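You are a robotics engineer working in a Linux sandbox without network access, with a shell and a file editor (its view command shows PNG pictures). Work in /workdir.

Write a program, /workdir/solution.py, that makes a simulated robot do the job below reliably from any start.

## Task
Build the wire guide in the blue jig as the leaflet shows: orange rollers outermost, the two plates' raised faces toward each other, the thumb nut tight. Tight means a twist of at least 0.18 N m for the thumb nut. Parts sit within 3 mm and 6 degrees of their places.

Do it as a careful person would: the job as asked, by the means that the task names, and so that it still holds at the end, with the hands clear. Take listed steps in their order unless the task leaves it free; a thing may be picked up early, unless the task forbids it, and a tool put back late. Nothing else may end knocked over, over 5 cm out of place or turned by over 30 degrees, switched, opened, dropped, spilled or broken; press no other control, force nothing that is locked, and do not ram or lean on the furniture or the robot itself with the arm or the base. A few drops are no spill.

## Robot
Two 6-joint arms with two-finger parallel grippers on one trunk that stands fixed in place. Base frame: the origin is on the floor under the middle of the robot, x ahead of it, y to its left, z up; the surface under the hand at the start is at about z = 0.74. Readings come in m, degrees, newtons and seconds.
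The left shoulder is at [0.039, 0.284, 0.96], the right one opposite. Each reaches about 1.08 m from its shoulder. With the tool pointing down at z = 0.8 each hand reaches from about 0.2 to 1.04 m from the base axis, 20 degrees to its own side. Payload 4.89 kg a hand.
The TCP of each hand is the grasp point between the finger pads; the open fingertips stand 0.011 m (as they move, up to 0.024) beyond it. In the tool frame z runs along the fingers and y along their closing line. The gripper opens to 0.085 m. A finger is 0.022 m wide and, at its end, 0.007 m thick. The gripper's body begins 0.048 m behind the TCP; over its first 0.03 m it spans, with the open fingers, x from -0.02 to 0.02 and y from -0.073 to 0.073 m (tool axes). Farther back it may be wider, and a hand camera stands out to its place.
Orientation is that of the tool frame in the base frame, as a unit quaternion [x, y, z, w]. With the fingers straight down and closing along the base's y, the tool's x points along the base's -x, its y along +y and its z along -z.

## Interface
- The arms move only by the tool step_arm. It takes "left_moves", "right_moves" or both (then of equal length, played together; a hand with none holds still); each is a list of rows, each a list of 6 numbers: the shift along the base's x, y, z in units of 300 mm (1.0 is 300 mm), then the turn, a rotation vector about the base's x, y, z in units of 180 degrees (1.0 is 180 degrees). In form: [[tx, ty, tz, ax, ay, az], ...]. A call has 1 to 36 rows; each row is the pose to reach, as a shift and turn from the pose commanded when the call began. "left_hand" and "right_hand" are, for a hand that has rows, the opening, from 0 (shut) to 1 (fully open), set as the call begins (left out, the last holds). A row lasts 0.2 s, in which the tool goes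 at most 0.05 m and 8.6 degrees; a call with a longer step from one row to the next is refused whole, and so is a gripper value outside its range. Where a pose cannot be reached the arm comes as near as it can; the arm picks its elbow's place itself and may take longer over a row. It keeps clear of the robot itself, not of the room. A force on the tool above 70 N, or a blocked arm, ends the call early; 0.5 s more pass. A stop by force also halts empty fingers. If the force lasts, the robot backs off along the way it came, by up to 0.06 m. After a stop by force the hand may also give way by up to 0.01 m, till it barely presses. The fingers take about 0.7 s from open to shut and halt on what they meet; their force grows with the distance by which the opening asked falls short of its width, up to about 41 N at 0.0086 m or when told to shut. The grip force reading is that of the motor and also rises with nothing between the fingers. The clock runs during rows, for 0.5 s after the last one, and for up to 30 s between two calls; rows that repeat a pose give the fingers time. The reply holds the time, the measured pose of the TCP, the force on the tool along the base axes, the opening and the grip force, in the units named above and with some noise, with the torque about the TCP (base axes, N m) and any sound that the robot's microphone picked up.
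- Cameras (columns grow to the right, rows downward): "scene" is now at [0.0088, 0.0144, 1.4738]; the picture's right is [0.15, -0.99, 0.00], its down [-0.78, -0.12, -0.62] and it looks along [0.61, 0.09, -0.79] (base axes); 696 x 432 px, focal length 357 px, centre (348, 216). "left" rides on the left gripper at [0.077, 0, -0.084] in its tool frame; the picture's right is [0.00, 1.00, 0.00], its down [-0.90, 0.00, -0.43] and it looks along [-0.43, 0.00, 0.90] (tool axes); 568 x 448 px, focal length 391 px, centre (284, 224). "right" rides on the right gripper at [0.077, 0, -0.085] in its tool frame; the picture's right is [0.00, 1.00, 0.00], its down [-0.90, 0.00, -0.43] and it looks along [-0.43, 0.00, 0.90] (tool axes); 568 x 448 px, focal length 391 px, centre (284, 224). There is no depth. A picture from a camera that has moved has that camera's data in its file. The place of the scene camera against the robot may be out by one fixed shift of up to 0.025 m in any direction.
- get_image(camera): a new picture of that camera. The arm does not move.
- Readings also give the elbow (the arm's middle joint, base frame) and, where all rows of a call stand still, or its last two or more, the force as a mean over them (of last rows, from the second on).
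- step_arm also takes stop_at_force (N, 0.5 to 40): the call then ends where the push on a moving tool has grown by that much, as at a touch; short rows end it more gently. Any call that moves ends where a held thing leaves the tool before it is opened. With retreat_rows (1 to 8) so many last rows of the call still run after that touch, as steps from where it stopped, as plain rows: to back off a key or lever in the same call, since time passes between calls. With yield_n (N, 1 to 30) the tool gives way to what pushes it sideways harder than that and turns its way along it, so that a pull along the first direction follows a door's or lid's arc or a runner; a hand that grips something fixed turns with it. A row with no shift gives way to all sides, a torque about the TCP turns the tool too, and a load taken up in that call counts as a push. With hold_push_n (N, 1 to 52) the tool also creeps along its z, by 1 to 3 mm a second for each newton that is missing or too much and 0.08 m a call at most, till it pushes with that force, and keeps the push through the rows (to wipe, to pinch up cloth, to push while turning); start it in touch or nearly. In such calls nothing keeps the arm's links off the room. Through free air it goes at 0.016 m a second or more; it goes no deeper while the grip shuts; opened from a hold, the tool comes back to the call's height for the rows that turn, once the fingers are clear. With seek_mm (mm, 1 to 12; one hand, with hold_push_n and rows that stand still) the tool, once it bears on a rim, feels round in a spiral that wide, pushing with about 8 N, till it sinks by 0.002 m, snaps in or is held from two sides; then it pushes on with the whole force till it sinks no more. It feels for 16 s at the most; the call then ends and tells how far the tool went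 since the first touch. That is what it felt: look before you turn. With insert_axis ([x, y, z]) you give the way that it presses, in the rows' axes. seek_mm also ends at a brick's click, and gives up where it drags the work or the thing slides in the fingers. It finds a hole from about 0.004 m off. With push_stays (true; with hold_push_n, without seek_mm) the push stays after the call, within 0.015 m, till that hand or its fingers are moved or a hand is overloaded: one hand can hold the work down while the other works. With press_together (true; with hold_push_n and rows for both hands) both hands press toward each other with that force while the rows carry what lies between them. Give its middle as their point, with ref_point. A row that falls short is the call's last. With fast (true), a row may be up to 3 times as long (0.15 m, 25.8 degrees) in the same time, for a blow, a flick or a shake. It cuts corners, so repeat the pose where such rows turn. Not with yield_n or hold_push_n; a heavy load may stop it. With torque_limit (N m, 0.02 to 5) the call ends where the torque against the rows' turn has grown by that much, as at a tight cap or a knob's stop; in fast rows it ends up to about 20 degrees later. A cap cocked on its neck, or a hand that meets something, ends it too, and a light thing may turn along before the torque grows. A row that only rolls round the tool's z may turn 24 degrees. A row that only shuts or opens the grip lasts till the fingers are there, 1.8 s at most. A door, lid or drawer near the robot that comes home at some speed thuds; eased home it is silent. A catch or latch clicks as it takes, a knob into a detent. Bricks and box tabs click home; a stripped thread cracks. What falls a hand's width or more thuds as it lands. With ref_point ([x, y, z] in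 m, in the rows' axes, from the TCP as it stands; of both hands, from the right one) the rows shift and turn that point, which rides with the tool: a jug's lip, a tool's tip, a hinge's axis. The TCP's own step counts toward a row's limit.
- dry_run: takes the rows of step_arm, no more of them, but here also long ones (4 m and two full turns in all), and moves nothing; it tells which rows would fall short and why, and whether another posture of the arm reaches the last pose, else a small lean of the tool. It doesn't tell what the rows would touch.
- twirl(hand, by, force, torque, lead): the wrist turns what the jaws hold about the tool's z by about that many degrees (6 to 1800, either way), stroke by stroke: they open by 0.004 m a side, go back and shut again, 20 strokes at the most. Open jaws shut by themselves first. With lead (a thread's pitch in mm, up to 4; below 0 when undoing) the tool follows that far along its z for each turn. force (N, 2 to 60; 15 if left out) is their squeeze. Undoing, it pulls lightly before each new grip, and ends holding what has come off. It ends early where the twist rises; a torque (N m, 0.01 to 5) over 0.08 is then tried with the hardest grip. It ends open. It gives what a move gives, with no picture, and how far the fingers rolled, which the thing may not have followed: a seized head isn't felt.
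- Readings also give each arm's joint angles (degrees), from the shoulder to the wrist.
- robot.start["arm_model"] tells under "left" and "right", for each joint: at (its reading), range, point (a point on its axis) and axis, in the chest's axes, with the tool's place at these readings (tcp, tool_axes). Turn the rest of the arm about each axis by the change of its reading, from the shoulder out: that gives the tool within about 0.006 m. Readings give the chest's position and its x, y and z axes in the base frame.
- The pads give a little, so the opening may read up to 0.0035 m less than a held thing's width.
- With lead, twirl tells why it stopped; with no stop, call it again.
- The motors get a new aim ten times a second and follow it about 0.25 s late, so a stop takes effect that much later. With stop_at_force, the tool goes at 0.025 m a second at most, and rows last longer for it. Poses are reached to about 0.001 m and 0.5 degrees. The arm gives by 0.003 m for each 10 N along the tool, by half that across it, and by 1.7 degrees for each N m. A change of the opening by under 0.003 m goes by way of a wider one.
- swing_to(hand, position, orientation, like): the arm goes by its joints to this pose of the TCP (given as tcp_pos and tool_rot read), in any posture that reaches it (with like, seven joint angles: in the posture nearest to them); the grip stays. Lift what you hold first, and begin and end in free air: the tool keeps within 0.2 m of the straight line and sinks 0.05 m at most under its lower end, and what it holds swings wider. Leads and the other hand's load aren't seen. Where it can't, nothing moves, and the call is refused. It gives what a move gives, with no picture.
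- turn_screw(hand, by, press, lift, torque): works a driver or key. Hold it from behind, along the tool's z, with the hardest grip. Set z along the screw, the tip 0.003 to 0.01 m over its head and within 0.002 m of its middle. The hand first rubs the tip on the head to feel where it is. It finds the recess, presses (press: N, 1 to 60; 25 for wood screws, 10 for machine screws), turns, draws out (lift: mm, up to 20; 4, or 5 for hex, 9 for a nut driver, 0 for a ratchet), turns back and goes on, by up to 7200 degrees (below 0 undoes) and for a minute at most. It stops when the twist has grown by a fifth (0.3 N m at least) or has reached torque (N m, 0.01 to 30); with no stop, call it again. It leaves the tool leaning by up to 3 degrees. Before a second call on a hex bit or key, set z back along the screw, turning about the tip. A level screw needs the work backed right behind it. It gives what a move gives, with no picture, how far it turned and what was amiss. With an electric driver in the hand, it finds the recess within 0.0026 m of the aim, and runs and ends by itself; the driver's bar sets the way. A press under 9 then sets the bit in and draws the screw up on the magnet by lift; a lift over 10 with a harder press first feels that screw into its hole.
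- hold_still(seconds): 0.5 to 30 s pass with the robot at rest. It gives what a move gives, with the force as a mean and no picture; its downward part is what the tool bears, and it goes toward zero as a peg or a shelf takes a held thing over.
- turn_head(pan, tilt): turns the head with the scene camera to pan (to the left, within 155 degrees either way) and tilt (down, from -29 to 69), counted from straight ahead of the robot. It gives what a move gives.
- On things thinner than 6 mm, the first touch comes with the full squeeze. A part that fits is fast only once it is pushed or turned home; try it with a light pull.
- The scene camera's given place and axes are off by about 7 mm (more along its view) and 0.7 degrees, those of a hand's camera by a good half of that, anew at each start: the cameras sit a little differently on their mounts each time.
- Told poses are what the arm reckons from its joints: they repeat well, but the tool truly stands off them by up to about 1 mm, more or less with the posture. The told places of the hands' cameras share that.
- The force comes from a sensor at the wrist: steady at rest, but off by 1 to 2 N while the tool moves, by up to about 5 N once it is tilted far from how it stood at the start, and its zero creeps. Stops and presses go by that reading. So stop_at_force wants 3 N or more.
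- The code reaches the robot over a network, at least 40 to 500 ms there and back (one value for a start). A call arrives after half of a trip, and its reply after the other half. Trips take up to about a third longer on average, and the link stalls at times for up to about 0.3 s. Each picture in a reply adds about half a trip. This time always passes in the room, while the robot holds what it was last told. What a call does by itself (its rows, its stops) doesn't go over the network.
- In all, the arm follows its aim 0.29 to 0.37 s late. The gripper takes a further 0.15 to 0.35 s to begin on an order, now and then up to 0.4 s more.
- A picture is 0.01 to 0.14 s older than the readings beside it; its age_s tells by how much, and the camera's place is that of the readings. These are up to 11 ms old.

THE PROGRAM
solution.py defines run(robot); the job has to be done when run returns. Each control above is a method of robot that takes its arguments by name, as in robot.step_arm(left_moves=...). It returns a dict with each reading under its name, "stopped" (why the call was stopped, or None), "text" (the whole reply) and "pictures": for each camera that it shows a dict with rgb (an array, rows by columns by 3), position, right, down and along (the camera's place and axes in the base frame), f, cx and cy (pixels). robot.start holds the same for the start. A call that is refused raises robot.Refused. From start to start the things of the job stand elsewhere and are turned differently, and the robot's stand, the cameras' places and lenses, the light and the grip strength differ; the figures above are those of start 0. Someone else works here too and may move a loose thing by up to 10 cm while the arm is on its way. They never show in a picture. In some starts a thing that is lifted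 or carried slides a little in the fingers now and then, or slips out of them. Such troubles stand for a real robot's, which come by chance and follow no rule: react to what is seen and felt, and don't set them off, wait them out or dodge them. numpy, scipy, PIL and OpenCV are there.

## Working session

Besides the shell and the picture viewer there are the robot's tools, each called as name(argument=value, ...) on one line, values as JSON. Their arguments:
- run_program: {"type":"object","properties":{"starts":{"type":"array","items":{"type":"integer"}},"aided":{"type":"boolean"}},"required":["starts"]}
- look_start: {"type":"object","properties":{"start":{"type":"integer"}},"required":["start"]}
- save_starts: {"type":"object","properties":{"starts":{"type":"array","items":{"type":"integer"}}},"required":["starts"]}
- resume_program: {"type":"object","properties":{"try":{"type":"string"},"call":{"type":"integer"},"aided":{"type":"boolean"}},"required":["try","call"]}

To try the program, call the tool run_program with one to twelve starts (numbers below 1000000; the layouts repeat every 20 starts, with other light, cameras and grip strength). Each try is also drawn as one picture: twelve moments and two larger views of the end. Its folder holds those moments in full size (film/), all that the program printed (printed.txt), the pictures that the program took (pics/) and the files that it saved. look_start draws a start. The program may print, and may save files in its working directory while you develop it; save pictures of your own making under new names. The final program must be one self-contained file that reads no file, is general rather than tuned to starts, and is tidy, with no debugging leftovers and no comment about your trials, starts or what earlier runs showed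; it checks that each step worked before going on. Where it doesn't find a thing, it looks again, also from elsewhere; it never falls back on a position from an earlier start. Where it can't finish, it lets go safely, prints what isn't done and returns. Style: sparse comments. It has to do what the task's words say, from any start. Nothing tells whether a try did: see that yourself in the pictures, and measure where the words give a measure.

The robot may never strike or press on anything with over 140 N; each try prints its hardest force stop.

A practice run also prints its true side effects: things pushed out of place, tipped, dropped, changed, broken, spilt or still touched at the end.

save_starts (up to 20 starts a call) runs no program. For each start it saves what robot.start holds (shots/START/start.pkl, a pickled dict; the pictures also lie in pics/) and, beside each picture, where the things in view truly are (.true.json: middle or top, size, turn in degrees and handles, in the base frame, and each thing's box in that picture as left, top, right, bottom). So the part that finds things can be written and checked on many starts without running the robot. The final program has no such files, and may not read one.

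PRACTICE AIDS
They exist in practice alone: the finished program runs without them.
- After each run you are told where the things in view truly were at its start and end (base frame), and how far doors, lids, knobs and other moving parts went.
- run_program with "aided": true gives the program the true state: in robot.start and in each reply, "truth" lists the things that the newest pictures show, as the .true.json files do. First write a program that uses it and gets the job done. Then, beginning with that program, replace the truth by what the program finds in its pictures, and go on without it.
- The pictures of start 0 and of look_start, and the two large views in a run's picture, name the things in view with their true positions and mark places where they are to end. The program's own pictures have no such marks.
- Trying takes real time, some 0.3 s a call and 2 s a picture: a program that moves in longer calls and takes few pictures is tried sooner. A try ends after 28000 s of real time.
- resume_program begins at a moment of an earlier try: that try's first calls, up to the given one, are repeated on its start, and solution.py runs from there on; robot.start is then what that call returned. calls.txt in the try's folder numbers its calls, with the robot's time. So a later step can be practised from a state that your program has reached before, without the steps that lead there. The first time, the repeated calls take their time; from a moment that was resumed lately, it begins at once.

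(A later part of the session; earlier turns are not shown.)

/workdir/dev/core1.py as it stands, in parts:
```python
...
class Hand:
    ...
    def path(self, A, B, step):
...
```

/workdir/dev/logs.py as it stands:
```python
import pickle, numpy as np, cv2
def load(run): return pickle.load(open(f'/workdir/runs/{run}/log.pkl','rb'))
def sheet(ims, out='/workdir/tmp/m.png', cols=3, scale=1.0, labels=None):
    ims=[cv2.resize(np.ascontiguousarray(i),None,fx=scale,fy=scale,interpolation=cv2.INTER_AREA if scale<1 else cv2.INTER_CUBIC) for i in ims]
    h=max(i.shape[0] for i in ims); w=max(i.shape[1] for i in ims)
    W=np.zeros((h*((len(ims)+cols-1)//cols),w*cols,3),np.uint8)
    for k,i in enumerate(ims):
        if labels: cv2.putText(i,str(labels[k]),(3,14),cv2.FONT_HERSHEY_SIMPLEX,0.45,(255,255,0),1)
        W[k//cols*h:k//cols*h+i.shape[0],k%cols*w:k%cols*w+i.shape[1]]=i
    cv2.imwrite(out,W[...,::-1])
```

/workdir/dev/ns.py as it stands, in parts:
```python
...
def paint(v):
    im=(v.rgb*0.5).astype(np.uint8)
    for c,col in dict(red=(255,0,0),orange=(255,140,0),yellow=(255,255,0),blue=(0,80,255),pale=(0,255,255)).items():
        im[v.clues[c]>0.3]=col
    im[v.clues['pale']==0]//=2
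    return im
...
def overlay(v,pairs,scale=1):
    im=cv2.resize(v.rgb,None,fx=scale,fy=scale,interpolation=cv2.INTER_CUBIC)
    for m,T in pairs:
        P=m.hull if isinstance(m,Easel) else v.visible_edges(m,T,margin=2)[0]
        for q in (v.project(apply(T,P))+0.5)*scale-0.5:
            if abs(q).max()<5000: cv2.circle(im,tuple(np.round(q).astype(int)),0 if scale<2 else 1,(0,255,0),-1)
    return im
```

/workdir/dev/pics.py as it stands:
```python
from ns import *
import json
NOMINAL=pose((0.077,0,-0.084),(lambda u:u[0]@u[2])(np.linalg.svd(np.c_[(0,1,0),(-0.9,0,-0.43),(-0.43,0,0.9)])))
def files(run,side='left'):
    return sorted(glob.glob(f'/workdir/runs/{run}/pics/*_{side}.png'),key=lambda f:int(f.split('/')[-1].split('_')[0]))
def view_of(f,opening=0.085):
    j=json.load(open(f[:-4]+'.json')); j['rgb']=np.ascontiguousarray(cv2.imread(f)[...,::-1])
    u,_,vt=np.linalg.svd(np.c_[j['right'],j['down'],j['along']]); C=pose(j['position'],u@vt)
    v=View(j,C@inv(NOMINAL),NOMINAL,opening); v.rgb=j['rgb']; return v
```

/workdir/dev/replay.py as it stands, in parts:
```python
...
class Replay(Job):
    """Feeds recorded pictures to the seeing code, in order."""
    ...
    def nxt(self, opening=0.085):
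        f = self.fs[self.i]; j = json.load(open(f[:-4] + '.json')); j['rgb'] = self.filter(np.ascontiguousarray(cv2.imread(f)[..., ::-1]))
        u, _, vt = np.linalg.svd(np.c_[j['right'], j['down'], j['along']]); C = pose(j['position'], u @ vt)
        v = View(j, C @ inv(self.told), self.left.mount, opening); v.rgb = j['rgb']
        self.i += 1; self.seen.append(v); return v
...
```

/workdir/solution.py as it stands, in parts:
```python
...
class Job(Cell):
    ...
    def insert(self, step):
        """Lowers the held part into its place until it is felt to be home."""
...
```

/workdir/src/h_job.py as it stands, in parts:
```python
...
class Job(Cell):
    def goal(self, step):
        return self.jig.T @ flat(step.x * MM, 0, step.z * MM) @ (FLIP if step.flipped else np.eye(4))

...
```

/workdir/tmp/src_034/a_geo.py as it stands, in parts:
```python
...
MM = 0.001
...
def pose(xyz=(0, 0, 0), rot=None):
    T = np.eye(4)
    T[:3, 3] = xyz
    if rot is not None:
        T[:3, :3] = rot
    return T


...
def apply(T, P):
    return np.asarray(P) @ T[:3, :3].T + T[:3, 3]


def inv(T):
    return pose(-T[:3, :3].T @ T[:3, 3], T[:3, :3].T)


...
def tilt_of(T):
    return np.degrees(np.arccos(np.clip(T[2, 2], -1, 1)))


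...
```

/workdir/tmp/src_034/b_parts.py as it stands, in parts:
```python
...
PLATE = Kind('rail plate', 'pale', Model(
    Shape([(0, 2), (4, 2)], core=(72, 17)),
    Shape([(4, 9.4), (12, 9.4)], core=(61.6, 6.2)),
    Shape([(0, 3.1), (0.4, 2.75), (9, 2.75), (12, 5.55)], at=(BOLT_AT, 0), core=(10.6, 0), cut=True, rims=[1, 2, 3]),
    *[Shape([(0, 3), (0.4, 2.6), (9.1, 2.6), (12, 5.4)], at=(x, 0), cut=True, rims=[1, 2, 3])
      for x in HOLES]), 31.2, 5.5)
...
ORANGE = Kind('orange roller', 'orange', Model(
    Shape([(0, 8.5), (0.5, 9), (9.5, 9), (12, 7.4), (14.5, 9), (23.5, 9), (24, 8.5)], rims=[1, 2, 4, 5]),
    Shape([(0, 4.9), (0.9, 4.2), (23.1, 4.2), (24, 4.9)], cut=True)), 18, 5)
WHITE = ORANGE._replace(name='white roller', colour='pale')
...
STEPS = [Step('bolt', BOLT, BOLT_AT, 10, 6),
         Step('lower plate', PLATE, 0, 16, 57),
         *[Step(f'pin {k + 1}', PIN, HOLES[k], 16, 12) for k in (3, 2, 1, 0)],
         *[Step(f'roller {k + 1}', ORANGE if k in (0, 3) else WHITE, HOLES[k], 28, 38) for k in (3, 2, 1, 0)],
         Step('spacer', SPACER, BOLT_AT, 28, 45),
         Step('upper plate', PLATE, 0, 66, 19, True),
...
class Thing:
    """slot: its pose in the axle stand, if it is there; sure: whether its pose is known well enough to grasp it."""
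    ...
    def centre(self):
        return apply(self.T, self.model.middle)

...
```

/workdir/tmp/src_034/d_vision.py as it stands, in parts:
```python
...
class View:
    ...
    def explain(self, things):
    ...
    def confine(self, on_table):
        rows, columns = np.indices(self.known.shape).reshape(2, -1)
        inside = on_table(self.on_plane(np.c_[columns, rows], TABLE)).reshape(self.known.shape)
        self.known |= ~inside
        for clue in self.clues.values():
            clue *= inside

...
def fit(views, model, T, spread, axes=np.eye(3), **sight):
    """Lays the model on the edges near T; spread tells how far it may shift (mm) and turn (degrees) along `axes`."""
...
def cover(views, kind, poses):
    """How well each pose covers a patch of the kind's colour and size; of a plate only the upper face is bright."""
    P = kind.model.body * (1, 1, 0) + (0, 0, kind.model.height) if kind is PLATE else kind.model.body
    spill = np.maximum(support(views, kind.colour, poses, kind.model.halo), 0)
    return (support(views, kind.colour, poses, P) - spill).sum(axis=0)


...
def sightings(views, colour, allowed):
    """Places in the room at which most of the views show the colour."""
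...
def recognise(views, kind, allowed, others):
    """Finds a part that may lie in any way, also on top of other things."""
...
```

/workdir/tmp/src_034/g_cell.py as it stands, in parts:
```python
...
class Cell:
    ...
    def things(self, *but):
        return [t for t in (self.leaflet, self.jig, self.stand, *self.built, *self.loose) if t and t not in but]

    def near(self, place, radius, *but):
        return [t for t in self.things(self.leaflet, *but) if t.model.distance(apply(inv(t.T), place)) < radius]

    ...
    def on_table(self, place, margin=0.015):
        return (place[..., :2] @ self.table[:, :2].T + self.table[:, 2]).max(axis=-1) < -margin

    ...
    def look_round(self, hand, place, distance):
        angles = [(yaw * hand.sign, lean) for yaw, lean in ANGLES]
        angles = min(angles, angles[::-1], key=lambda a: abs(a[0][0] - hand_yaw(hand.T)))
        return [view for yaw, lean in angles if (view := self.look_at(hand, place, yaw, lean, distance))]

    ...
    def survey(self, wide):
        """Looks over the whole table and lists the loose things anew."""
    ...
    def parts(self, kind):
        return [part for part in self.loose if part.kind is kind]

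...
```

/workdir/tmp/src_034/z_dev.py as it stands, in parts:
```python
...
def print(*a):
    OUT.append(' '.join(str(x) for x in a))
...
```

run_program(starts=[70101,70104,70106,70110,70111,70113,70115,70116,70119,81237,92463,13585])

```text
start 70101: the program ran to its end; ended at 652 s after 288 calls; force stops 0; side effects: none; picture: runs/035_start70101/film.png
truly, at the start (base frame, m): square head bolt middle [0.735, -0.077, 0.783], turned -79.0 degrees; rail plate middle [0.573, 0.284, 0.746], turned 103.0 degrees; rail plate middle [0.684, 0.357, 0.746], turned -110.0 degrees; axle pin middle [0.742, -0.117, 0.769], turned -79.0 degrees; orange roller middle [0.82, -0.231, 0.752], turned -74.0 degrees; axle pin middle [0.749, -0.156, 0.769], turned -79.0 degrees; white roller middle [0.504, -0.143, 0.752], turned 103.0 degrees; axle pin middle [0.757, -0.195, 0.769], turned -79.0 degrees; white roller middle [0.676, -0.149, 0.752], turned -110.0 degrees; axle pin middle [0.764, -0.235, 0.769], turned -79.0 degrees; orange roller middle [0.782, 0.185, 0.752], turned -47.0 degrees; spacer middle [0.556, 0.146, 0.753], turned -18.0 degrees; thumb nut middle [0.449, 0.041, 0.748], turned -165.0 degrees; axle stand middle [0.749, -0.156, 0.75], turned -79.0 degrees; leaflet middle [0.941, 0.054, 0.873], turned -86.0 degrees
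truly, at the end (base frame, m): rail plate middle [0.66, 0.08, 0.762], turned -90.0 degrees; rail plate middle [0.66, 0.08, 0.8], turned -90.0 degrees; axle pin middle [0.66, 0.046, 0.781], turned -125.0 degrees; white roller middle [0.66, 0.068, 0.78], turned 58.0 degrees; axle pin middle [0.66, 0.068, 0.781], turned -127.0 degrees; white roller middle [0.661, 0.045, 0.78], turned -156.0 degrees; axle pin middle [0.66, 0.087, 0.781], turned -126.0 degrees; orange roller middle [0.66, 0.024, 0.78], turned -91.0 degrees; spacer middle [0.66, 0.12, 0.781], turned -59.0 degrees; thumb nut middle [0.66, 0.121, 0.814], turned 89.0 degrees
The wire guide is built and the thumb nut is tight.

start 70104: the program ran to its end; ended at 679 s after 302 calls; force stops 0; side effects: none; picture: runs/035_start70104/film.png
truly, at the start (base frame, m): square head bolt middle [0.762, -0.016, 0.783], turned -89.0 degrees; rail plate middle [0.594, 0.39, 0.746], turned 154.0 degrees; rail plate middle [0.768, 0.42, 0.746], turned -90.0 degrees; axle pin middle [0.763, -0.056, 0.769], turned -89.0 degrees; orange roller middle [0.667, 0.296, 0.752], turned 1.0 degrees; axle pin middle [0.764, -0.096, 0.769], turned -89.0 degrees; white roller middle [0.845, 0.262, 0.752], turned 143.0 degrees; axle pin middle [0.764, -0.136, 0.769], turned -89.0 degrees; white roller middle [0.681, 0.238, 0.752], turned 141.0 degrees; axle pin middle [0.765, -0.176, 0.769], turned -89.0 degrees; orange roller middle [0.864, 0.138, 0.752], turned 148.0 degrees; spacer middle [0.643, 0.109, 0.753], turned -64.0 degrees; thumb nut middle [0.581, -0.144, 0.748], turned 99.0 degrees; axle stand middle [0.764, -0.096, 0.75], turned -89.0 degrees
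truly, at the end (base frame, m): rail plate middle [0.76, 0.18, 0.762], turned -90.0 degrees; rail plate middle [0.76, 0.18, 0.8], turned -90.0 degrees; orange roller middle [0.76, 0.188, 0.78], turned -47.0 degrees; axle pin middle [0.76, 0.168, 0.781], turned -131.0 degrees; axle pin middle [0.76, 0.188, 0.781], turned -132.0 degrees; spacer middle [0.76, 0.22, 0.781], turned -105.0 degrees; thumb nut middle [0.76, 0.221, 0.814], turned -16.0 degrees
The wire guide is built and the thumb nut is tight.

start 70106: the program ran to its end; ended at 594 s after 275 calls; force stops 0; side effects: none; picture: runs/035_start70106/film.png
truly, at the start (base frame, m): square head bolt middle [0.773, 0.082, 0.783], turned -120.0 degrees; rail plate middle [0.536, 0.234, 0.746], turned -88.0 degrees; rail plate middle [0.778, 0.353, 0.746], turned -78.0 degrees; axle pin middle [0.754, 0.048, 0.769], turned -120.0 degrees; orange roller middle [0.581, -0.119, 0.752], turned -139.0 degrees; axle pin middle [0.734, 0.013, 0.769], turned -120.0 degrees; white roller middle [0.779, 0.194, 0.752], turned -137.0 degrees; axle pin middle [0.714, -0.022, 0.769], turned -120.0 degrees; white roller middle [0.433, 0.139, 0.752], turned 70.0 degrees; axle pin middle [0.694, -0.057, 0.769], turned -120.0 degrees; orange roller middle [0.507, 0.018, 0.752], turned 19.0 degrees; spacer middle [0.687, -0.122, 0.753], turned 24.0 degrees; thumb nut middle [0.465, -0.041, 0.748], turned -67.0 degrees; leaflet middle [0.947, 0.13, 0.873], turned -85.0 degrees; axle stand middle [0.734, 0.013, 0.75], turned -120.0 degrees
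truly, at the end (base frame, m): rail plate middle [0.66, 0.18, 0.762], turned -90.0 degrees; rail plate middle [0.66, 0.18, 0.8], turned -89.0 degrees; axle pin middle [0.66, 0.146, 0.781], turned -162.0 degrees; axle pin middle [0.66, 0.168, 0.781], turned -162.0 degrees; axle pin middle [0.66, 0.188, 0.781], turned -162.0 degrees; spacer middle [0.66, 0.22, 0.781], turned -19.0 degrees; thumb nut middle [0.66, 0.221, 0.814], turned 177.0 degrees
The wire guide is built and the thumb nut is tight.

start 70110: the program ran to its end; ended at 649 s after 299 calls; force stops 0; side effects: none; picture: runs/035_start70110/film.png
truly, at the start (base frame, m): square head bolt middle [0.766, -0.019, 0.783], turned -89.0 degrees; rail plate middle [0.552, 0.415, 0.746], turned 147.0 degrees; rail plate middle [0.78, 0.393, 0.746], turned -116.0 degrees; axle pin middle [0.766, -0.059, 0.769], turned -89.0 degrees; orange roller middle [0.795, 0.151, 0.752], turned 103.0 degrees; white roller middle [0.622, -0.086, 0.752], turned -159.0 degrees; axle pin middle [0.767, -0.139, 0.769], turned -89.0 degrees; white roller middle [0.813, -0.035, 0.752], turned 127.0 degrees; axle pin middle [0.767, -0.179, 0.769], turned -89.0 degrees; orange roller middle [0.811, -0.206, 0.752], turned 95.0 degrees; spacer middle [0.776, 0.088, 0.753], turned 132.0 degrees; thumb nut middle [0.561, 0.192, 0.748], turned 106.0 degrees; leaflet middle [0.955, 0.234, 0.873], turned -90.0 degrees; axle stand middle [0.767, -0.099, 0.75], turned -89.0 degrees
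truly, at the end (base frame, m): rail plate middle [0.71, 0.18, 0.762], turned -90.0 degrees; rail plate middle [0.71, 0.18, 0.8], turned -90.0 degrees; axle pin middle [0.71, 0.146, 0.781], turned -131.0 degrees; axle pin middle [0.71, 0.168, 0.781], turned -132.0 degrees; axle pin middle [0.71, 0.188, 0.781], turned -132.0 degrees; spacer middle [0.71, 0.221, 0.781], turned 63.0 degrees; thumb nut middle [0.71, 0.221, 0.814], turned -19.0 degrees
The wire guide is built and the thumb nut is tight.

start 70111: the program ran to its end; ended at 712 s after 338 calls; force stops 0; side effects: none; picture: runs/035_start70111/film.png
truly, at the start (base frame, m): square head bolt middle [0.615, 0.029, 0.783], turned -77.0 degrees; rail plate middle [0.52, 0.35, 0.746], turned -128.0 degrees; rail plate middle [0.667, 0.37, 0.746], turned -64.0 degrees; axle pin middle [0.624, -0.01, 0.769], turned -77.0 degrees; orange roller middle [0.675, 0.175, 0.752], turned -61.0 degrees; axle pin middle [0.633, -0.049, 0.769], turned -77.0 degrees; white roller middle [0.517, 0.082, 0.752], turned -155.0 degrees; axle pin middle [0.641, -0.088, 0.769], turned -77.0 degrees; white roller middle [0.502, -0.055, 0.752], turned -110.0 degrees; axle pin middle [0.65, -0.127, 0.769], turned -77.0 degrees; orange roller middle [0.688, -0.197, 0.752], turned 103.0 degrees; spacer middle [0.722, -0.076, 0.753], turned -99.0 degrees; thumb nut middle [0.641, -0.245, 0.748], turned -133.0 degrees; leaflet middle [0.877, 0.167, 0.873], turned -95.0 degrees; axle stand middle [0.633, -0.049, 0.75], turned -77.0 degrees
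truly, at the end (base frame, m): rail plate middle [0.61, 0.18, 0.762], turned -90.0 degrees; rail plate middle [0.61, 0.18, 0.8], turned -90.0 degrees; axle pin middle [0.61, 0.146, 0.781], turned -120.0 degrees; axle pin middle [0.61, 0.168, 0.781], turned -120.0 degrees; axle pin middle [0.61, 0.188, 0.781], turned -119.0 degrees; spacer middle [0.61, 0.221, 0.781], turned -141.0 degrees; thumb nut middle [0.61, 0.221, 0.814], turned 123.0 degrees
Looking again: one white roller is missing.
The wire guide is built and the thumb nut is tight.

start 70113: the program ran to its end; ended at 656 s after 335 calls; force stops 0; side effects: none; picture: runs/035_start70113/film.png
truly, at the start (base frame, m): square head bolt middle [0.61, 0.079, 0.783], turned -93.0 degrees; rail plate middle [0.429, 0.448, 0.746], turned -47.0 degrees; rail plate middle [0.571, 0.481, 0.746], turned -68.0 degrees; axle pin middle [0.608, 0.039, 0.769], turned -93.0 degrees; orange roller middle [0.714, 0.278, 0.752], turned 53.0 degrees; axle pin middle [0.606, -0.001, 0.769], turned -93.0 degrees; white roller middle [0.376, 0.215, 0.752], turned 75.0 degrees; axle pin middle [0.604, -0.04, 0.769], turned -93.0 degrees; white roller middle [0.693, 0.159, 0.752], turned -5.0 degrees; axle pin middle [0.602, -0.08, 0.769], turned -93.0 degrees; orange roller middle [0.682, -0.071, 0.752], turned 126.0 degrees; spacer middle [0.482, 0.263, 0.753], turned -25.0 degrees; thumb nut middle [0.515, -0.035, 0.748], turned -48.0 degrees; leaflet middle [0.871, 0.275, 0.873], turned -94.0 degrees; axle stand middle [0.606, -0.001, 0.75], turned -93.0 degrees
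truly, at the end (base frame, m): rail plate middle [0.61, 0.23, 0.762], turned -90.0 degrees; rail plate middle [0.61, 0.229, 0.8], turned -90.0 degrees; axle pin middle [0.61, 0.196, 0.781], turned -137.0 degrees; axle pin middle [0.61, 0.218, 0.781], turned -137.0 degrees; axle pin middle [0.61, 0.238, 0.781], turned -139.0 degrees; spacer middle [0.61, 0.271, 0.781], turned -70.0 degrees; thumb nut middle [0.61, 0.271, 0.814], turned -159.0 degrees
Looking again: the white roller slipped out.
The wire guide is built and the thumb nut is tight.

start 70115: the program ran to its end; ended at 786 s after 404 calls; force stops 0; side effects: none; picture: runs/035_start70115/film.png
truly, at the start (base frame, m): square head bolt middle [0.831, -0.07, 0.783], turned -107.0 degrees; rail plate middle [0.547, 0.235, 0.746], turned -90.0 degrees; rail plate middle [0.628, 0.357, 0.746], turned -105.0 degrees; orange roller middle [0.848, 0.171, 0.752], turned -38.0 degrees; axle pin middle [0.808, -0.147, 0.769], turned -107.0 degrees; white roller middle [0.623, -0.278, 0.752], turned -104.0 degrees; axle pin middle [0.796, -0.185, 0.769], turned -107.0 degrees; white roller middle [0.741, -0.002, 0.752], turned 108.0 degrees; axle pin middle [0.784, -0.223, 0.769], turned -107.0 degrees; orange roller middle [0.608, -0.099, 0.752], turned 13.0 degrees; spacer middle [0.658, -0.057, 0.753], turned -49.0 degrees; thumb nut middle [0.781, 0.092, 0.748], turned 167.0 degrees; axle stand middle [0.808, -0.147, 0.75], turned -107.0 degrees
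truly, at the end (base frame, m): rail plate middle [0.71, 0.13, 0.762], turned -90.0 degrees; rail plate middle [0.71, 0.13, 0.8], turned -90.0 degrees; axle pin middle [0.71, 0.138, 0.781], turned -165.0 degrees; spacer middle [0.71, 0.171, 0.781], turned -90.0 degrees; thumb nut middle [0.71, 0.171, 0.814], turned 32.0 degrees
Looking again: the rail plate slipped out.
The wire guide is built and the thumb nut is tight.

start 70116: the program ran to its end; ended at 610 s after 288 calls; force stops 0; side effects: none; picture: runs/035_start70116/film.png
truly, at the start (base frame, m): square head bolt middle [0.667, -0.067, 0.783], turned -87.0 degrees; rail plate middle [0.378, 0.255, 0.746], turned 46.0 degrees; rail plate middle [0.539, 0.396, 0.746], turned -109.0 degrees; axle pin middle [0.669, -0.107, 0.769], turned -87.0 degrees; orange roller middle [0.696, 0.22, 0.752], turned -38.0 degrees; axle pin middle [0.671, -0.147, 0.769], turned -87.0 degrees; white roller middle [0.493, 0.165, 0.752], turned -176.0 degrees; axle pin middle [0.673, -0.187, 0.769], turned -87.0 degrees; white roller middle [0.533, 0.236, 0.752], turned -169.0 degrees; axle pin middle [0.676, -0.227, 0.769], turned -87.0 degrees; orange roller middle [0.47, -0.005, 0.752], turned 157.0 degrees; spacer middle [0.742, -0.214, 0.753], turned -141.0 degrees; thumb nut middle [0.564, -0.191, 0.748], turned 80.0 degrees; leaflet middle [0.862, 0.184, 0.873], turned -86.0 degrees; axle stand middle [0.671, -0.147, 0.75], turned -87.0 degrees
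truly, at the end (base frame, m): rail plate middle [0.61, 0.13, 0.762], turned -90.0 degrees; rail plate middle [0.61, 0.13, 0.8], turned -90.0 degrees; axle pin middle [0.61, 0.075, 0.781], turned -132.0 degrees; axle pin middle [0.61, 0.096, 0.781], turned -132.0 degrees; axle pin middle [0.61, 0.118, 0.781], turned -132.0 degrees; axle pin middle [0.61, 0.138, 0.781], turned -133.0 degrees; orange roller middle [0.61, 0.137, 0.78], turned 116.0 degrees; spacer middle [0.61, 0.171, 0.781], turned -178.0 degrees; thumb nut middle [0.61, 0.17, 0.814], turned -28.0 degrees
The wire guide is built and the thumb nut is tight.

start 70119: the program ran to its end; ended at 628 s after 287 calls; force stops 0; side effects: none; picture: runs/035_start70119/film.png
truly, at the start (base frame, m): square head bolt middle [0.756, -0.045, 0.783], turned -83.0 degrees; rail plate middle [0.504, 0.256, 0.746], turned 173.0 degrees; rail plate middle [0.755, 0.364, 0.746], turned -90.0 degrees; axle pin middle [0.76, -0.085, 0.769], turned -83.0 degrees; orange roller middle [0.521, -0.206, 0.752], turned 131.0 degrees; axle pin middle [0.765, -0.125, 0.769], turned -83.0 degrees; white roller middle [0.767, 0.163, 0.752], turned 168.0 degrees; axle pin middle [0.77, -0.165, 0.769], turned -83.0 degrees; white roller middle [0.592, -0.013, 0.752], turned -141.0 degrees; axle pin middle [0.775, -0.204, 0.769], turned -83.0 degrees; orange roller middle [0.512, -0.14, 0.752], turned 86.0 degrees; spacer middle [0.633, -0.091, 0.753], turned 166.0 degrees; thumb nut middle [0.521, 0.116, 0.748], turned -70.0 degrees; axle stand middle [0.765, -0.125, 0.75], turned -83.0 degrees; leaflet middle [0.926, 0.091, 0.873], turned -96.0 degrees
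truly, at the end (base frame, m): rail plate middle [0.66, 0.13, 0.762], turned -90.0 degrees; rail plate middle [0.66, 0.13, 0.8], turned -90.0 degrees; white roller middle [0.66, 0.096, 0.78], turned 127.0 degrees; axle pin middle [0.66, 0.118, 0.781], turned -126.0 degrees; white roller middle [0.66, 0.118, 0.78], turned 174.0 degrees; axle pin middle [0.66, 0.138, 0.781], turned -132.0 degrees; spacer middle [0.66, 0.17, 0.781], turned 121.0 degrees; thumb nut middle [0.66, 0.171, 0.814], turned -180.0 degrees
The wire guide is built and the thumb nut is tight.

start 81237: the program ran to its end; ended at 1038 s after 526 calls; force stops 0; side effects: none; picture: runs/035_start81237/film.png
truly, at the start (base frame, m): square head bolt middle [0.731, -0.071, 0.783], turned -91.0 degrees; rail plate middle [0.84, 0.356, 0.746], turned -91.0 degrees; rail plate middle [0.706, 0.35, 0.746], turned -119.0 degrees; axle pin middle [0.73, -0.111, 0.769], turned -91.0 degrees; orange roller middle [0.828, -0.189, 0.752], turned 10.0 degrees; axle pin middle [0.729, -0.151, 0.769], turned -91.0 degrees; white roller middle [0.879, -0.214, 0.752], turned -94.0 degrees; axle pin middle [0.728, -0.191, 0.769], turned -91.0 degrees; white roller middle [0.877, 0.021, 0.752], turned 180.0 degrees; axle pin middle [0.728, -0.231, 0.769], turned -91.0 degrees; orange roller middle [0.784, -0.176, 0.752], turned -131.0 degrees; spacer middle [0.606, 0.155, 0.753], turned 133.0 degrees; thumb nut middle [0.653, -0.044, 0.748], turned 60.0 degrees; axle stand middle [0.729, -0.151, 0.75], turned -91.0 degrees
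truly, at the end (base frame, m): rail plate middle [0.76, 0.08, 0.762], turned -90.0 degrees; rail plate middle [0.76, 0.08, 0.8], turned -90.0 degrees; axle pin middle [0.76, 0.046, 0.781], turned -138.0 degrees; axle pin middle [0.76, 0.068, 0.781], turned -138.0 degrees; axle pin middle [0.76, 0.088, 0.781], turned -138.0 degrees; spacer middle [0.76, 0.12, 0.781], turned 90.0 degrees; thumb nut middle [0.76, 0.121, 0.814], turned -47.0 degrees
Looking again: the rail plate slipped out.
Looking again: the rail plate slipped out.
Looking again: the orange roller slipped out.
The wire guide is built and the thumb nut is tight.

start 92463: the program ran to its end; ended at 641 s after 311 calls; force stops 0; side effects: none; picture: runs/035_start92463/film.png
truly, at the start (base frame, m): square head bolt middle [0.696, 0.086, 0.783], turned -85.0 degrees; rail plate middle [0.455, 0.172, 0.746], turned 169.0 degrees; rail plate middle [0.536, 0.449, 0.746], turned -83.0 degrees; axle pin middle [0.699, 0.046, 0.769], turned -85.0 degrees; orange roller middle [0.501, -0.057, 0.752], turned -175.0 degrees; axle pin middle [0.702, 0.006, 0.769], turned -85.0 degrees; white roller middle [0.809, -0.13, 0.752], turned 68.0 degrees; axle pin middle [0.706, -0.034, 0.769], turned -85.0 degrees; white roller middle [0.482, -0.007, 0.752], turned 41.0 degrees; axle pin middle [0.709, -0.074, 0.769], turned -85.0 degrees; orange roller middle [0.585, 0.052, 0.752], turned 5.0 degrees; spacer middle [0.586, -0.116, 0.753], turned 110.0 degrees; thumb nut middle [0.693, 0.156, 0.748], turned -17.0 degrees; axle stand middle [0.702, 0.006, 0.75], turned -85.0 degrees; leaflet middle [0.859, 0.127, 0.873], turned -88.0 degrees
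truly, at the end (base frame, m): rail plate middle [0.61, 0.23, 0.762], turned -90.0 degrees; rail plate middle [0.61, 0.23, 0.8], turned -90.0 degrees; axle pin middle [0.61, 0.196, 0.781], turned -132.0 degrees; axle pin middle [0.61, 0.218, 0.781], turned -132.0 degrees; axle pin middle [0.61, 0.238, 0.781], turned -132.0 degrees; spacer middle [0.61, 0.27, 0.781], turned 63.0 degrees; thumb nut middle [0.61, 0.271, 0.814], turned -131.0 degrees
The wire guide is built and the thumb nut is tight.

start 13585: the program ran to its end; ended at 848 s after 378 calls; force stops 0; side effects: none; picture: runs/035_start13585/film.png
truly, at the start (base frame, m): square head bolt middle [0.637, -0.115, 0.783], turned -101.0 degrees; rail plate middle [0.451, 0.286, 0.746], turned -84.0 degrees; rail plate middle [0.687, 0.281, 0.746], turned -110.0 degrees; axle pin middle [0.63, -0.155, 0.769], turned -101.0 degrees; orange roller middle [0.686, -0.096, 0.752], turned -38.0 degrees; axle pin middle [0.622, -0.194, 0.769], turned -101.0 degrees; white roller middle [0.528, 0.195, 0.752], turned -6.0 degrees; axle pin middle [0.615, -0.233, 0.769], turned -101.0 degrees; white roller middle [0.833, -0.113, 0.752], turned -106.0 degrees; axle pin middle [0.608, -0.273, 0.769], turned -101.0 degrees; orange roller middle [0.381, -0.109, 0.752], turned 52.0 degrees; spacer middle [0.538, -0.132, 0.753], turned 165.0 degrees; thumb nut middle [0.73, 0.168, 0.748], turned 177.0 degrees; axle stand middle [0.622, -0.194, 0.75], turned -101.0 degrees; leaflet middle [0.892, 0.155, 0.873], turned -94.0 degrees
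truly, at the end (base frame, m): rail plate middle [0.61, 0.08, 0.762], turned -90.0 degrees; rail plate middle [0.61, 0.079, 0.8], turned -90.0 degrees; axle pin middle [0.61, 0.088, 0.781], turned -143.0 degrees; spacer middle [0.61, 0.121, 0.781], turned 130.0 degrees; thumb nut middle [0.61, 0.121, 0.814], turned 63.0 degrees
Looking again: the rail plate slipped out.
Looking again: the spacer slipped out.
The wire guide is built and the thumb nut is tight.
```

```bash
cd /workdir && python3 dev/ends.py 035 && cp solution.py tmp/final_d.py
```

```text
(no output)
```

View /workdir/tmp/m.png

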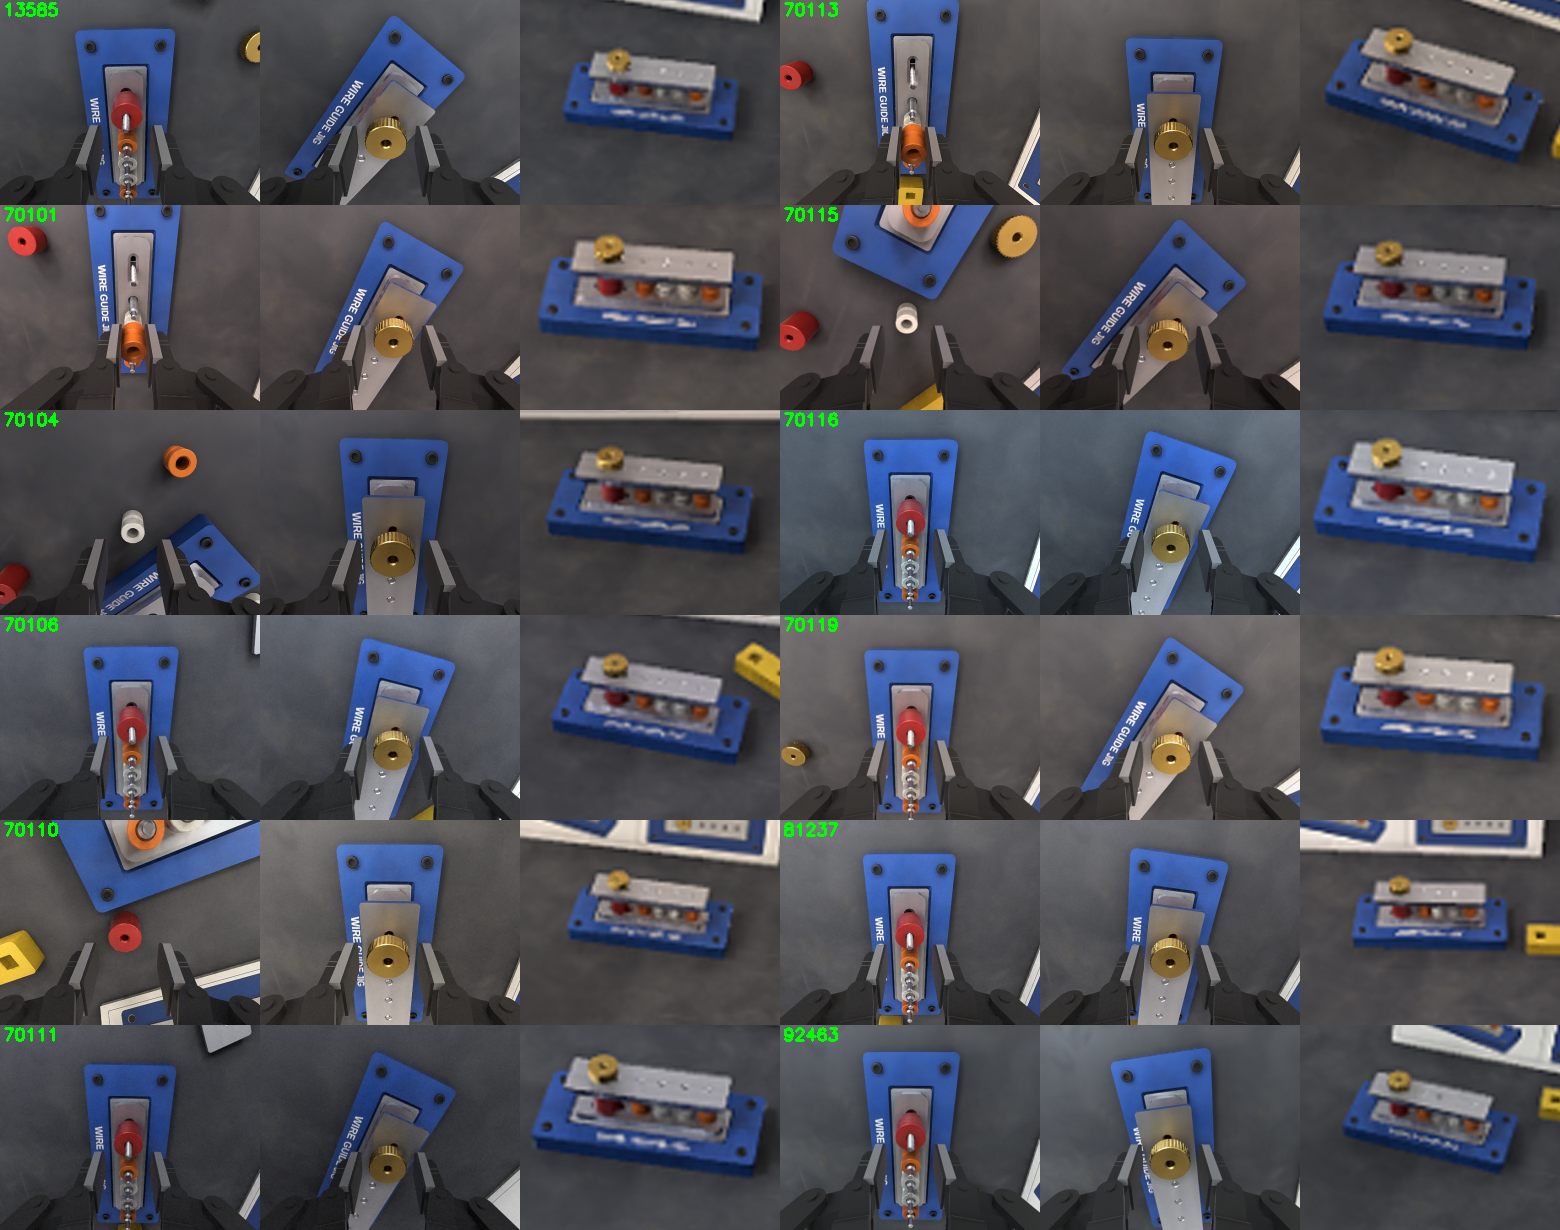

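```bash
cd /workdir && python3 dev/ends.py 027 && cp tmp/m.png tmp/m027.png && python3 - <<'E'
import sys; sys.path.insert(0,'dev')
from pics import *
fs=files('035_start70111')
for i in range(42,76):
    j=json.load(open(fs[i][:-4]+'.json')); print(i,np.round(j['position'],2),end=' | ' if i%5 else '\n')
E
echo; cmp solution.py runs/035_start70111/solution.py && echo same; grep -nE "open\(|pickle|truth|imwrite|imread|sleep|import " solution.py; grep -n "#" solution.py; awk 'length>120' solution.py | wc -l
```

```text
42 [0.53 0.2  0.96] | 43 [0.6  0.2  0.89] | 44 [0.61 0.2  0.94] | 45 [0.61 0.2  0.93]
46 [0.52 0.16 0.92] | 47 [0.43 0.17 0.9 ] | 48 [0.49 0.08 0.94] | 49 [0.49 0.01 0.92] | 50 [0.57 0.07 0.93]
51 [0.57 0.13 0.95] | 52 [0.52 0.22 0.91] | 53 [0.6  0.21 0.93] | 54 [0.52 0.16 0.92] | 55 [0.43 0.17 0.9 ]
56 [0.49 0.08 0.94] | 57 [0.49 0.01 0.92] | 58 [0.51 0.38 1.12] | 59 [0.27 0.38 1.13] | 60 [0.27 0.1  1.13]
61 [ 0.27 -0.18  1.13] | 62 [ 0.51 -0.18  1.12] | 63 [0.51 0.1  1.12] | 64 [ 0.5  -0.07  0.94] | 65 [0.46 0.14 0.89]
66 [0.61 0.22 0.94] | 67 [0.61 0.22 0.93] | 68 [0.45 0.   0.89] | 69 [0.61 0.25 0.94] | 70 [0.61 0.24 0.93]
71 [ 0.63 -0.14  0.89] | 72 [0.61 0.26 0.94] | 73 [0.61 0.27 0.93] | 74 [ 0.67 -0.02  0.89] | 75 [0.61 0.3  0.95]

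same
2:from collections import namedtuple
3:from contextlib import suppress
4:from functools import lru_cache
5:from itertools import chain, islice, product
7:import cv2
8:import numpy as np
9:from scipy.optimize import least_squares
10:from scipy.spatial import ConvexHull
11:from scipy.spatial.transform import Rotation as Rot
17:# ---------------------------------------------------------------- poses
76:# ---------------------------------------------------------------- shapes
153:    # It is only seen from afar, so the hands give it a wider berth.
181:# ---------------------------------------------------------------- the things of the job (mm)
188:# width: across the place where it is gripped; tip: how far above its foot the fingertips end
229:# x, z: the place in the jig; entry: how far the part goes down over or into what takes it
240:# N m, one for each round of twirling; the later ones are for a grip that slips at the first
259:# ---------------------------------------------------------------- the gripper's shape
316:# ---------------------------------------------------------------- seeing
318:# share: the part of the model's visible edges that the pictures show; merit also grows with their number
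685:# ---------------------------------------------------------------- moving
804:# ---------------------------------------------------------------- grasps
872:# ---------------------------------------------------------------- the work place
875:# x, y, yaw, lean of the left hand: the usual round, and a wider one that looks from other sides
880:# yaw and lean of close views
1096:# ---------------------------------------------------------------- the job
1187:                # A flat hand must lie across the arm, or the wrist would come down on the table.
0
```

View /workdir/tmp/m027.png

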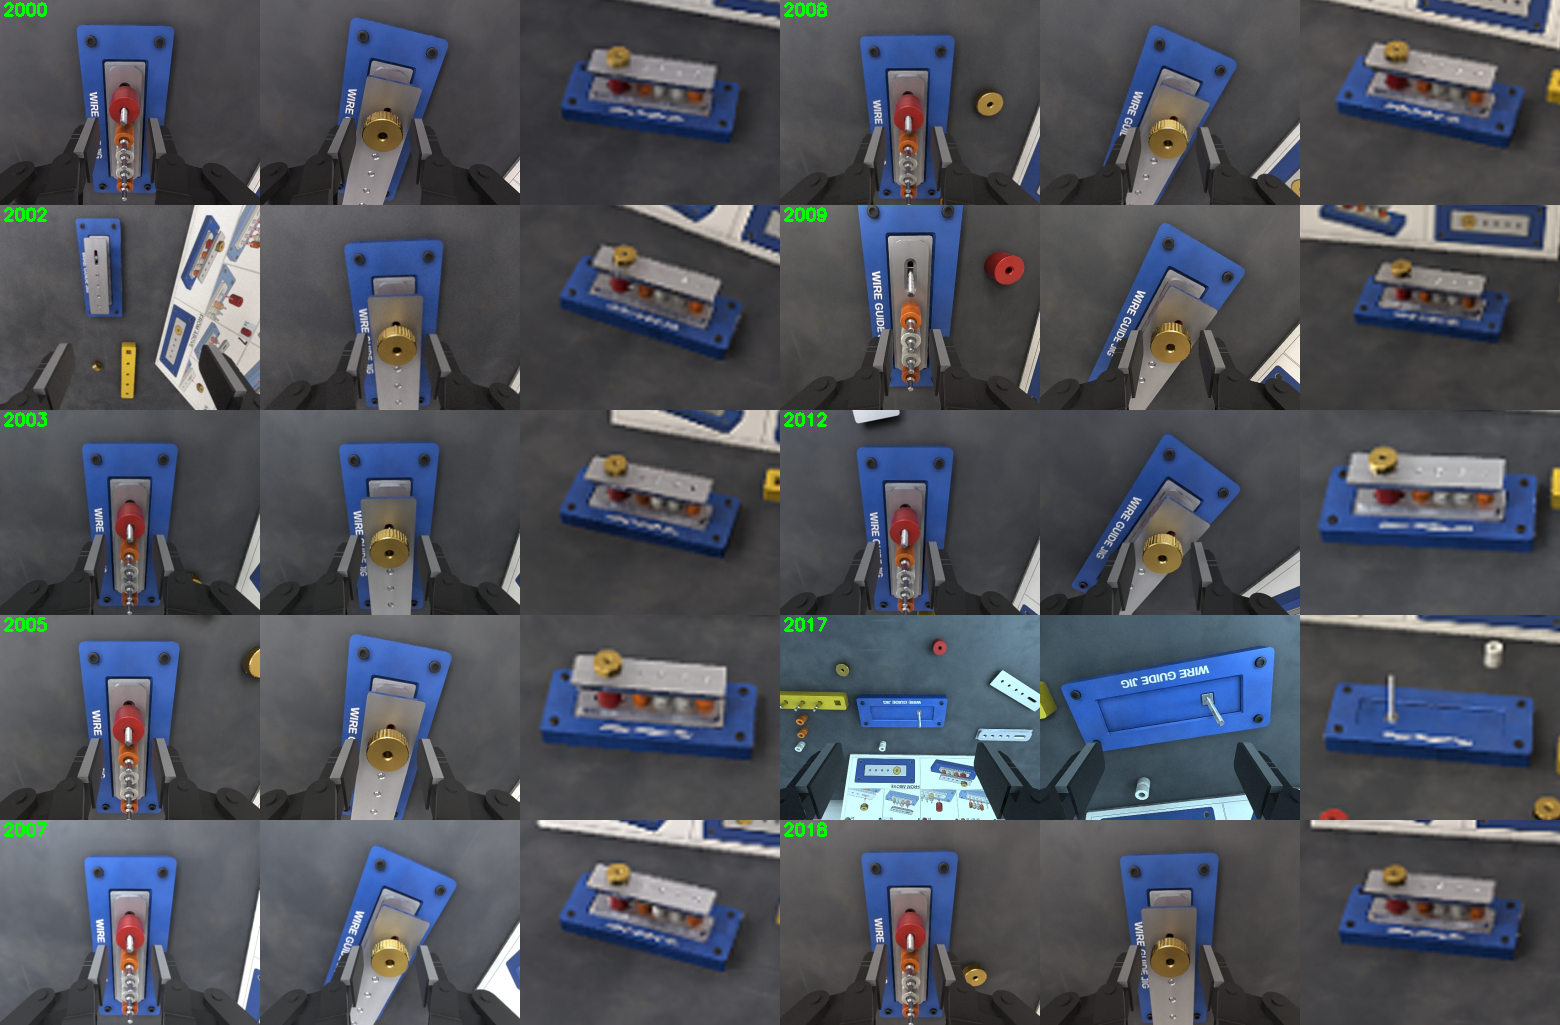

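```bash
cd /workdir && cat > tmp/r70111.py <<'E'
import sys; sys.path.insert(0,'/workdir/dev')
from replay import *
r=Replay('035_start70111'); r.survey(False)
r.built=[Thing(s.kind,r.goal(s)) for s in STEPS[:7]]
r.loose=[t for t in r.loose if t.slot is None and not (t.kind is PLATE and t.T[2,2]>0) and not (t.kind is ORANGE and t.centre[1]>0)]
print([(t.kind.name,t.centre.round(3).tolist(),bool(t.sure)) for t in r.loose])
part=max(r.parts(WHITE),key=lambda t:t.centre[1]); r.loose.remove(part); place=part.centre
r.i=50; print('second aim',apply(r.nxt().tool,(0,0,0.085)))
r.i=46; views=r.look_round(r.left,place,0.085)
for v in views: v.explain(r.things()); v.confine(r.on_table)
ims=[paint(v) for v in views]
allowed=lambda p: r.on_table(p) and np.linalg.norm(p - place) < 0.14
p=recognise(views,WHITE,allowed,r.near(place,0.08)); print(place,p.centre,tilt_of(p.T),p.sure,cover(views,WHITE,np.array([p.T,part.T])),fit(views,WHITE.model,p.T,[1,1,0,0,0,0])[1:],fit(views,WHITE.model,part.T,[2,2,0,0,0,0])[1:])
P=np.array(sightings(views,'pale',allowed)); print('sightings near real',(np.linalg.norm(P-place,axis=1)<0.02).sum(),len(P))
for v in views:
    im=overlay(v,[(WHITE.model,p.T)]); im[v.clues['pale']>0.3,0]=255; ims.append(im)
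ims=[cv2.resize(i,(400,315),interpolation=cv2.INTER_AREA) for i in ims]
cv2.imwrite('tmp/m.png',np.vstack([np.hstack(ims[:4]),np.hstack(ims[4:])])[...,::-1])
E
python3 tmp/r70111.py
```

```text
[('rail plate', [0.667, 0.37, 0.746], False), ('orange roller', [0.686, -0.197, 0.752], True), ('spacer', [0.72, -0.077, 0.753], True), ('thumb nut', [0.639, -0.245, 0.748], True), ('white roller', [0.5, -0.056, 0.752], True), ('white roller', [0.515, 0.081, 0.752], True)]
second aim [0.59995411 0.13855358 0.7618323 ]
[0.51516196 0.08125728 0.752     ] [0.51640424 0.08259906 0.752     ] 179.99999809090409 True [2.7404418 2.105427 ] (np.float64(0.8002610966057441), np.float64(284.5925747545889)) (np.float64(0.7997399219765929), np.float64(290.13339384638226))
sightings near real 49 200
```

View /workdir/tmp/m.png

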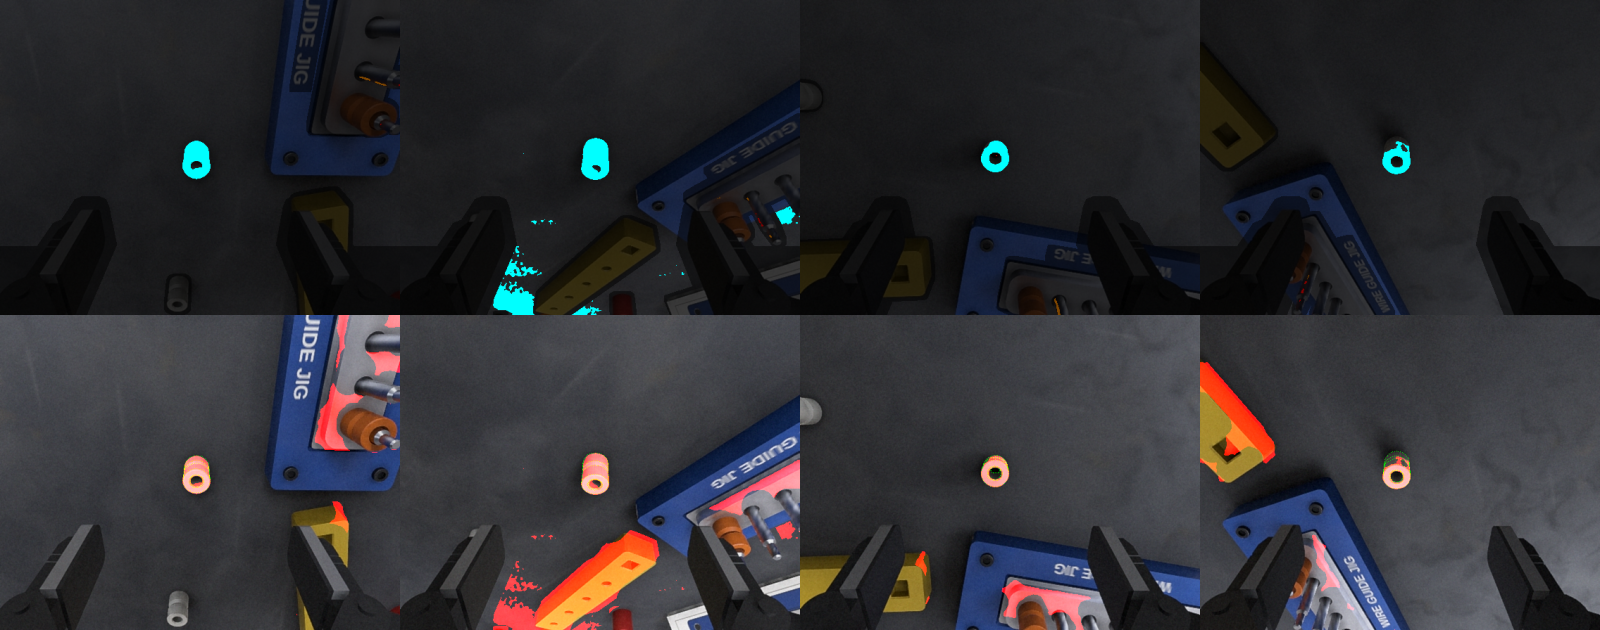

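```bash
cd /workdir && ls runs/*/log.pkl | tail -12 && python3 - <<'E'
import sys; sys.path.insert(0,'dev')
from ns import *
import pickle
for f in sorted(glob.glob('runs/02*/log.pkl'))[-10:]:
    L=[e for e in pickle.load(open(f,'rb')) if e['side']=='left']
    Ms=[]
    for e in L:
        p=e['pic']; u,_,vt=np.linalg.svd(np.c_[p['right'],p['down'],p['along']]); Ms.append(inv(e['tool'])@pose(p['position'],u@vt))
    M0=Ms[len(Ms)//2]; D=np.array([np.r_[(inv(M0)@M)[:3,3]/MM,np.degrees(Rot.from_matrix((inv(M0)@M)[:3,:3]).as_rotvec())] for M in Ms]); D-=np.median(D,axis=0)
    print(f.split('/')[1],len(L),'sd',D.std(axis=0).round(2),'max',np.abs(D).max(axis=0).round(2))
print(D[:14].round(2)); print(L[0]['pic'].keys(), L[0]['pic']['position'], L[0]['tool'])
E
```

```text
runs/022_start0/log.pkl
runs/022_start10/log.pkl
runs/022_start11/log.pkl
runs/022_start13/log.pkl
runs/022_start15/log.pkl
runs/022_start16/log.pkl
runs/022_start18/log.pkl
runs/022_start19/log.pkl
runs/022_start5/log.pkl
runs/022_start8/log.pkl
runs/023_start19/log.pkl
runs/024_start15/log.pkl
022_start11 116 sd [0.78 0.5  0.33 0.06 0.07 0.06] max [1.82 1.63 0.77 0.16 0.16 0.18]
022_start13 162 sd [0.38 0.43 0.25 0.06 0.06 0.05] max [1.15 1.1  0.6  0.15 0.14 0.14]
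022_start15 178 sd [0.66 0.34 0.28 0.06 0.06 0.05] max [1.72 1.21 0.77 0.16 0.2  0.14]
022_start16 251 sd [0.55 0.55 0.32 0.06 0.06 0.05] max [1.68 1.48 0.8  0.15 0.17 0.14]
022_start18 219 sd [0.5  0.41 0.27 0.06 0.06 0.06] max [1.54 1.43 0.65 0.2  0.22 0.17]
022_start19 145 sd [0.42 0.65 0.34 0.11 0.07 0.07] max [1.15 1.53 0.83 0.29 0.19 0.19]
022_start5 131 sd [0.36 0.53 0.3  0.06 0.05 0.05] max [1.41 1.11 0.74 0.2  0.12 0.12]
022_start8 261 sd [0.35 0.47 0.29 0.08 0.09 0.06] max [1.31 1.21 1.25 0.27 0.24 0.21]
023_start19 30 sd [0.47 0.64 0.4  0.13 0.08 0.06] max [0.99 1.21 0.87 0.27 0.23 0.12]
024_start15 131 sd [0.63 0.4  0.27 0.06 0.07 0.05] max [1.46 1.33 1.03 0.16 0.16 0.15]
[[-0.37 -0.45 -0.04 -0.09 -0.06  0.02]
 [-0.1   0.32 -0.06 -0.04 -0.04  0.03]
 [-0.43  0.27  0.25 -0.05 -0.06 -0.04]
 [-0.4   0.11  0.06 -0.05 -0.05 -0.07]
 [-0.37 -0.28  0.07 -0.09 -0.04 -0.08]
 [-0.52 -0.14 -0.05  0.02  0.04 -0.02]
 [-0.47 -1.18 -0.4  -0.03 -0.16 -0.13]
 [-0.17  0.02 -0.24 -0.1  -0.05 -0.05]
 [ 0.15 -0.    0.08  0.03  0.11 -0.07]
 [ 0.89 -0.12  0.05  0.04  0.14 -0.05]
 [-0.07  0.06  0.4  -0.06 -0.02  0.03]
 [ 1.44 -0.18 -0.3   0.13  0.06  0.02]
 [ 0.66  0.3   0.36  0.01  0.    0.03]
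 [-0.41  0.17 -0.12 -0.1   0.05  0.14]]
dict_keys(['position', 'right', 'down', 'along', 'f', 'cx', 'cy', 'age_s', 'rgb']) [0.5101 0.3789 1.1198] [[-9.85181420e-01 -5.97946211e-03  1.71411247e-01  5.99900000e-01]
 [-5.97946211e-03  9.99981990e-01  5.16298937e-04  3.80100000e-01]
 [-1.71411247e-01 -5.16298937e-04 -9.85199430e-01  1.05000000e+00]
 [ 0.00000000e+00  0.00000000e+00  0.00000000e+00  1.00000000e+00]]
```

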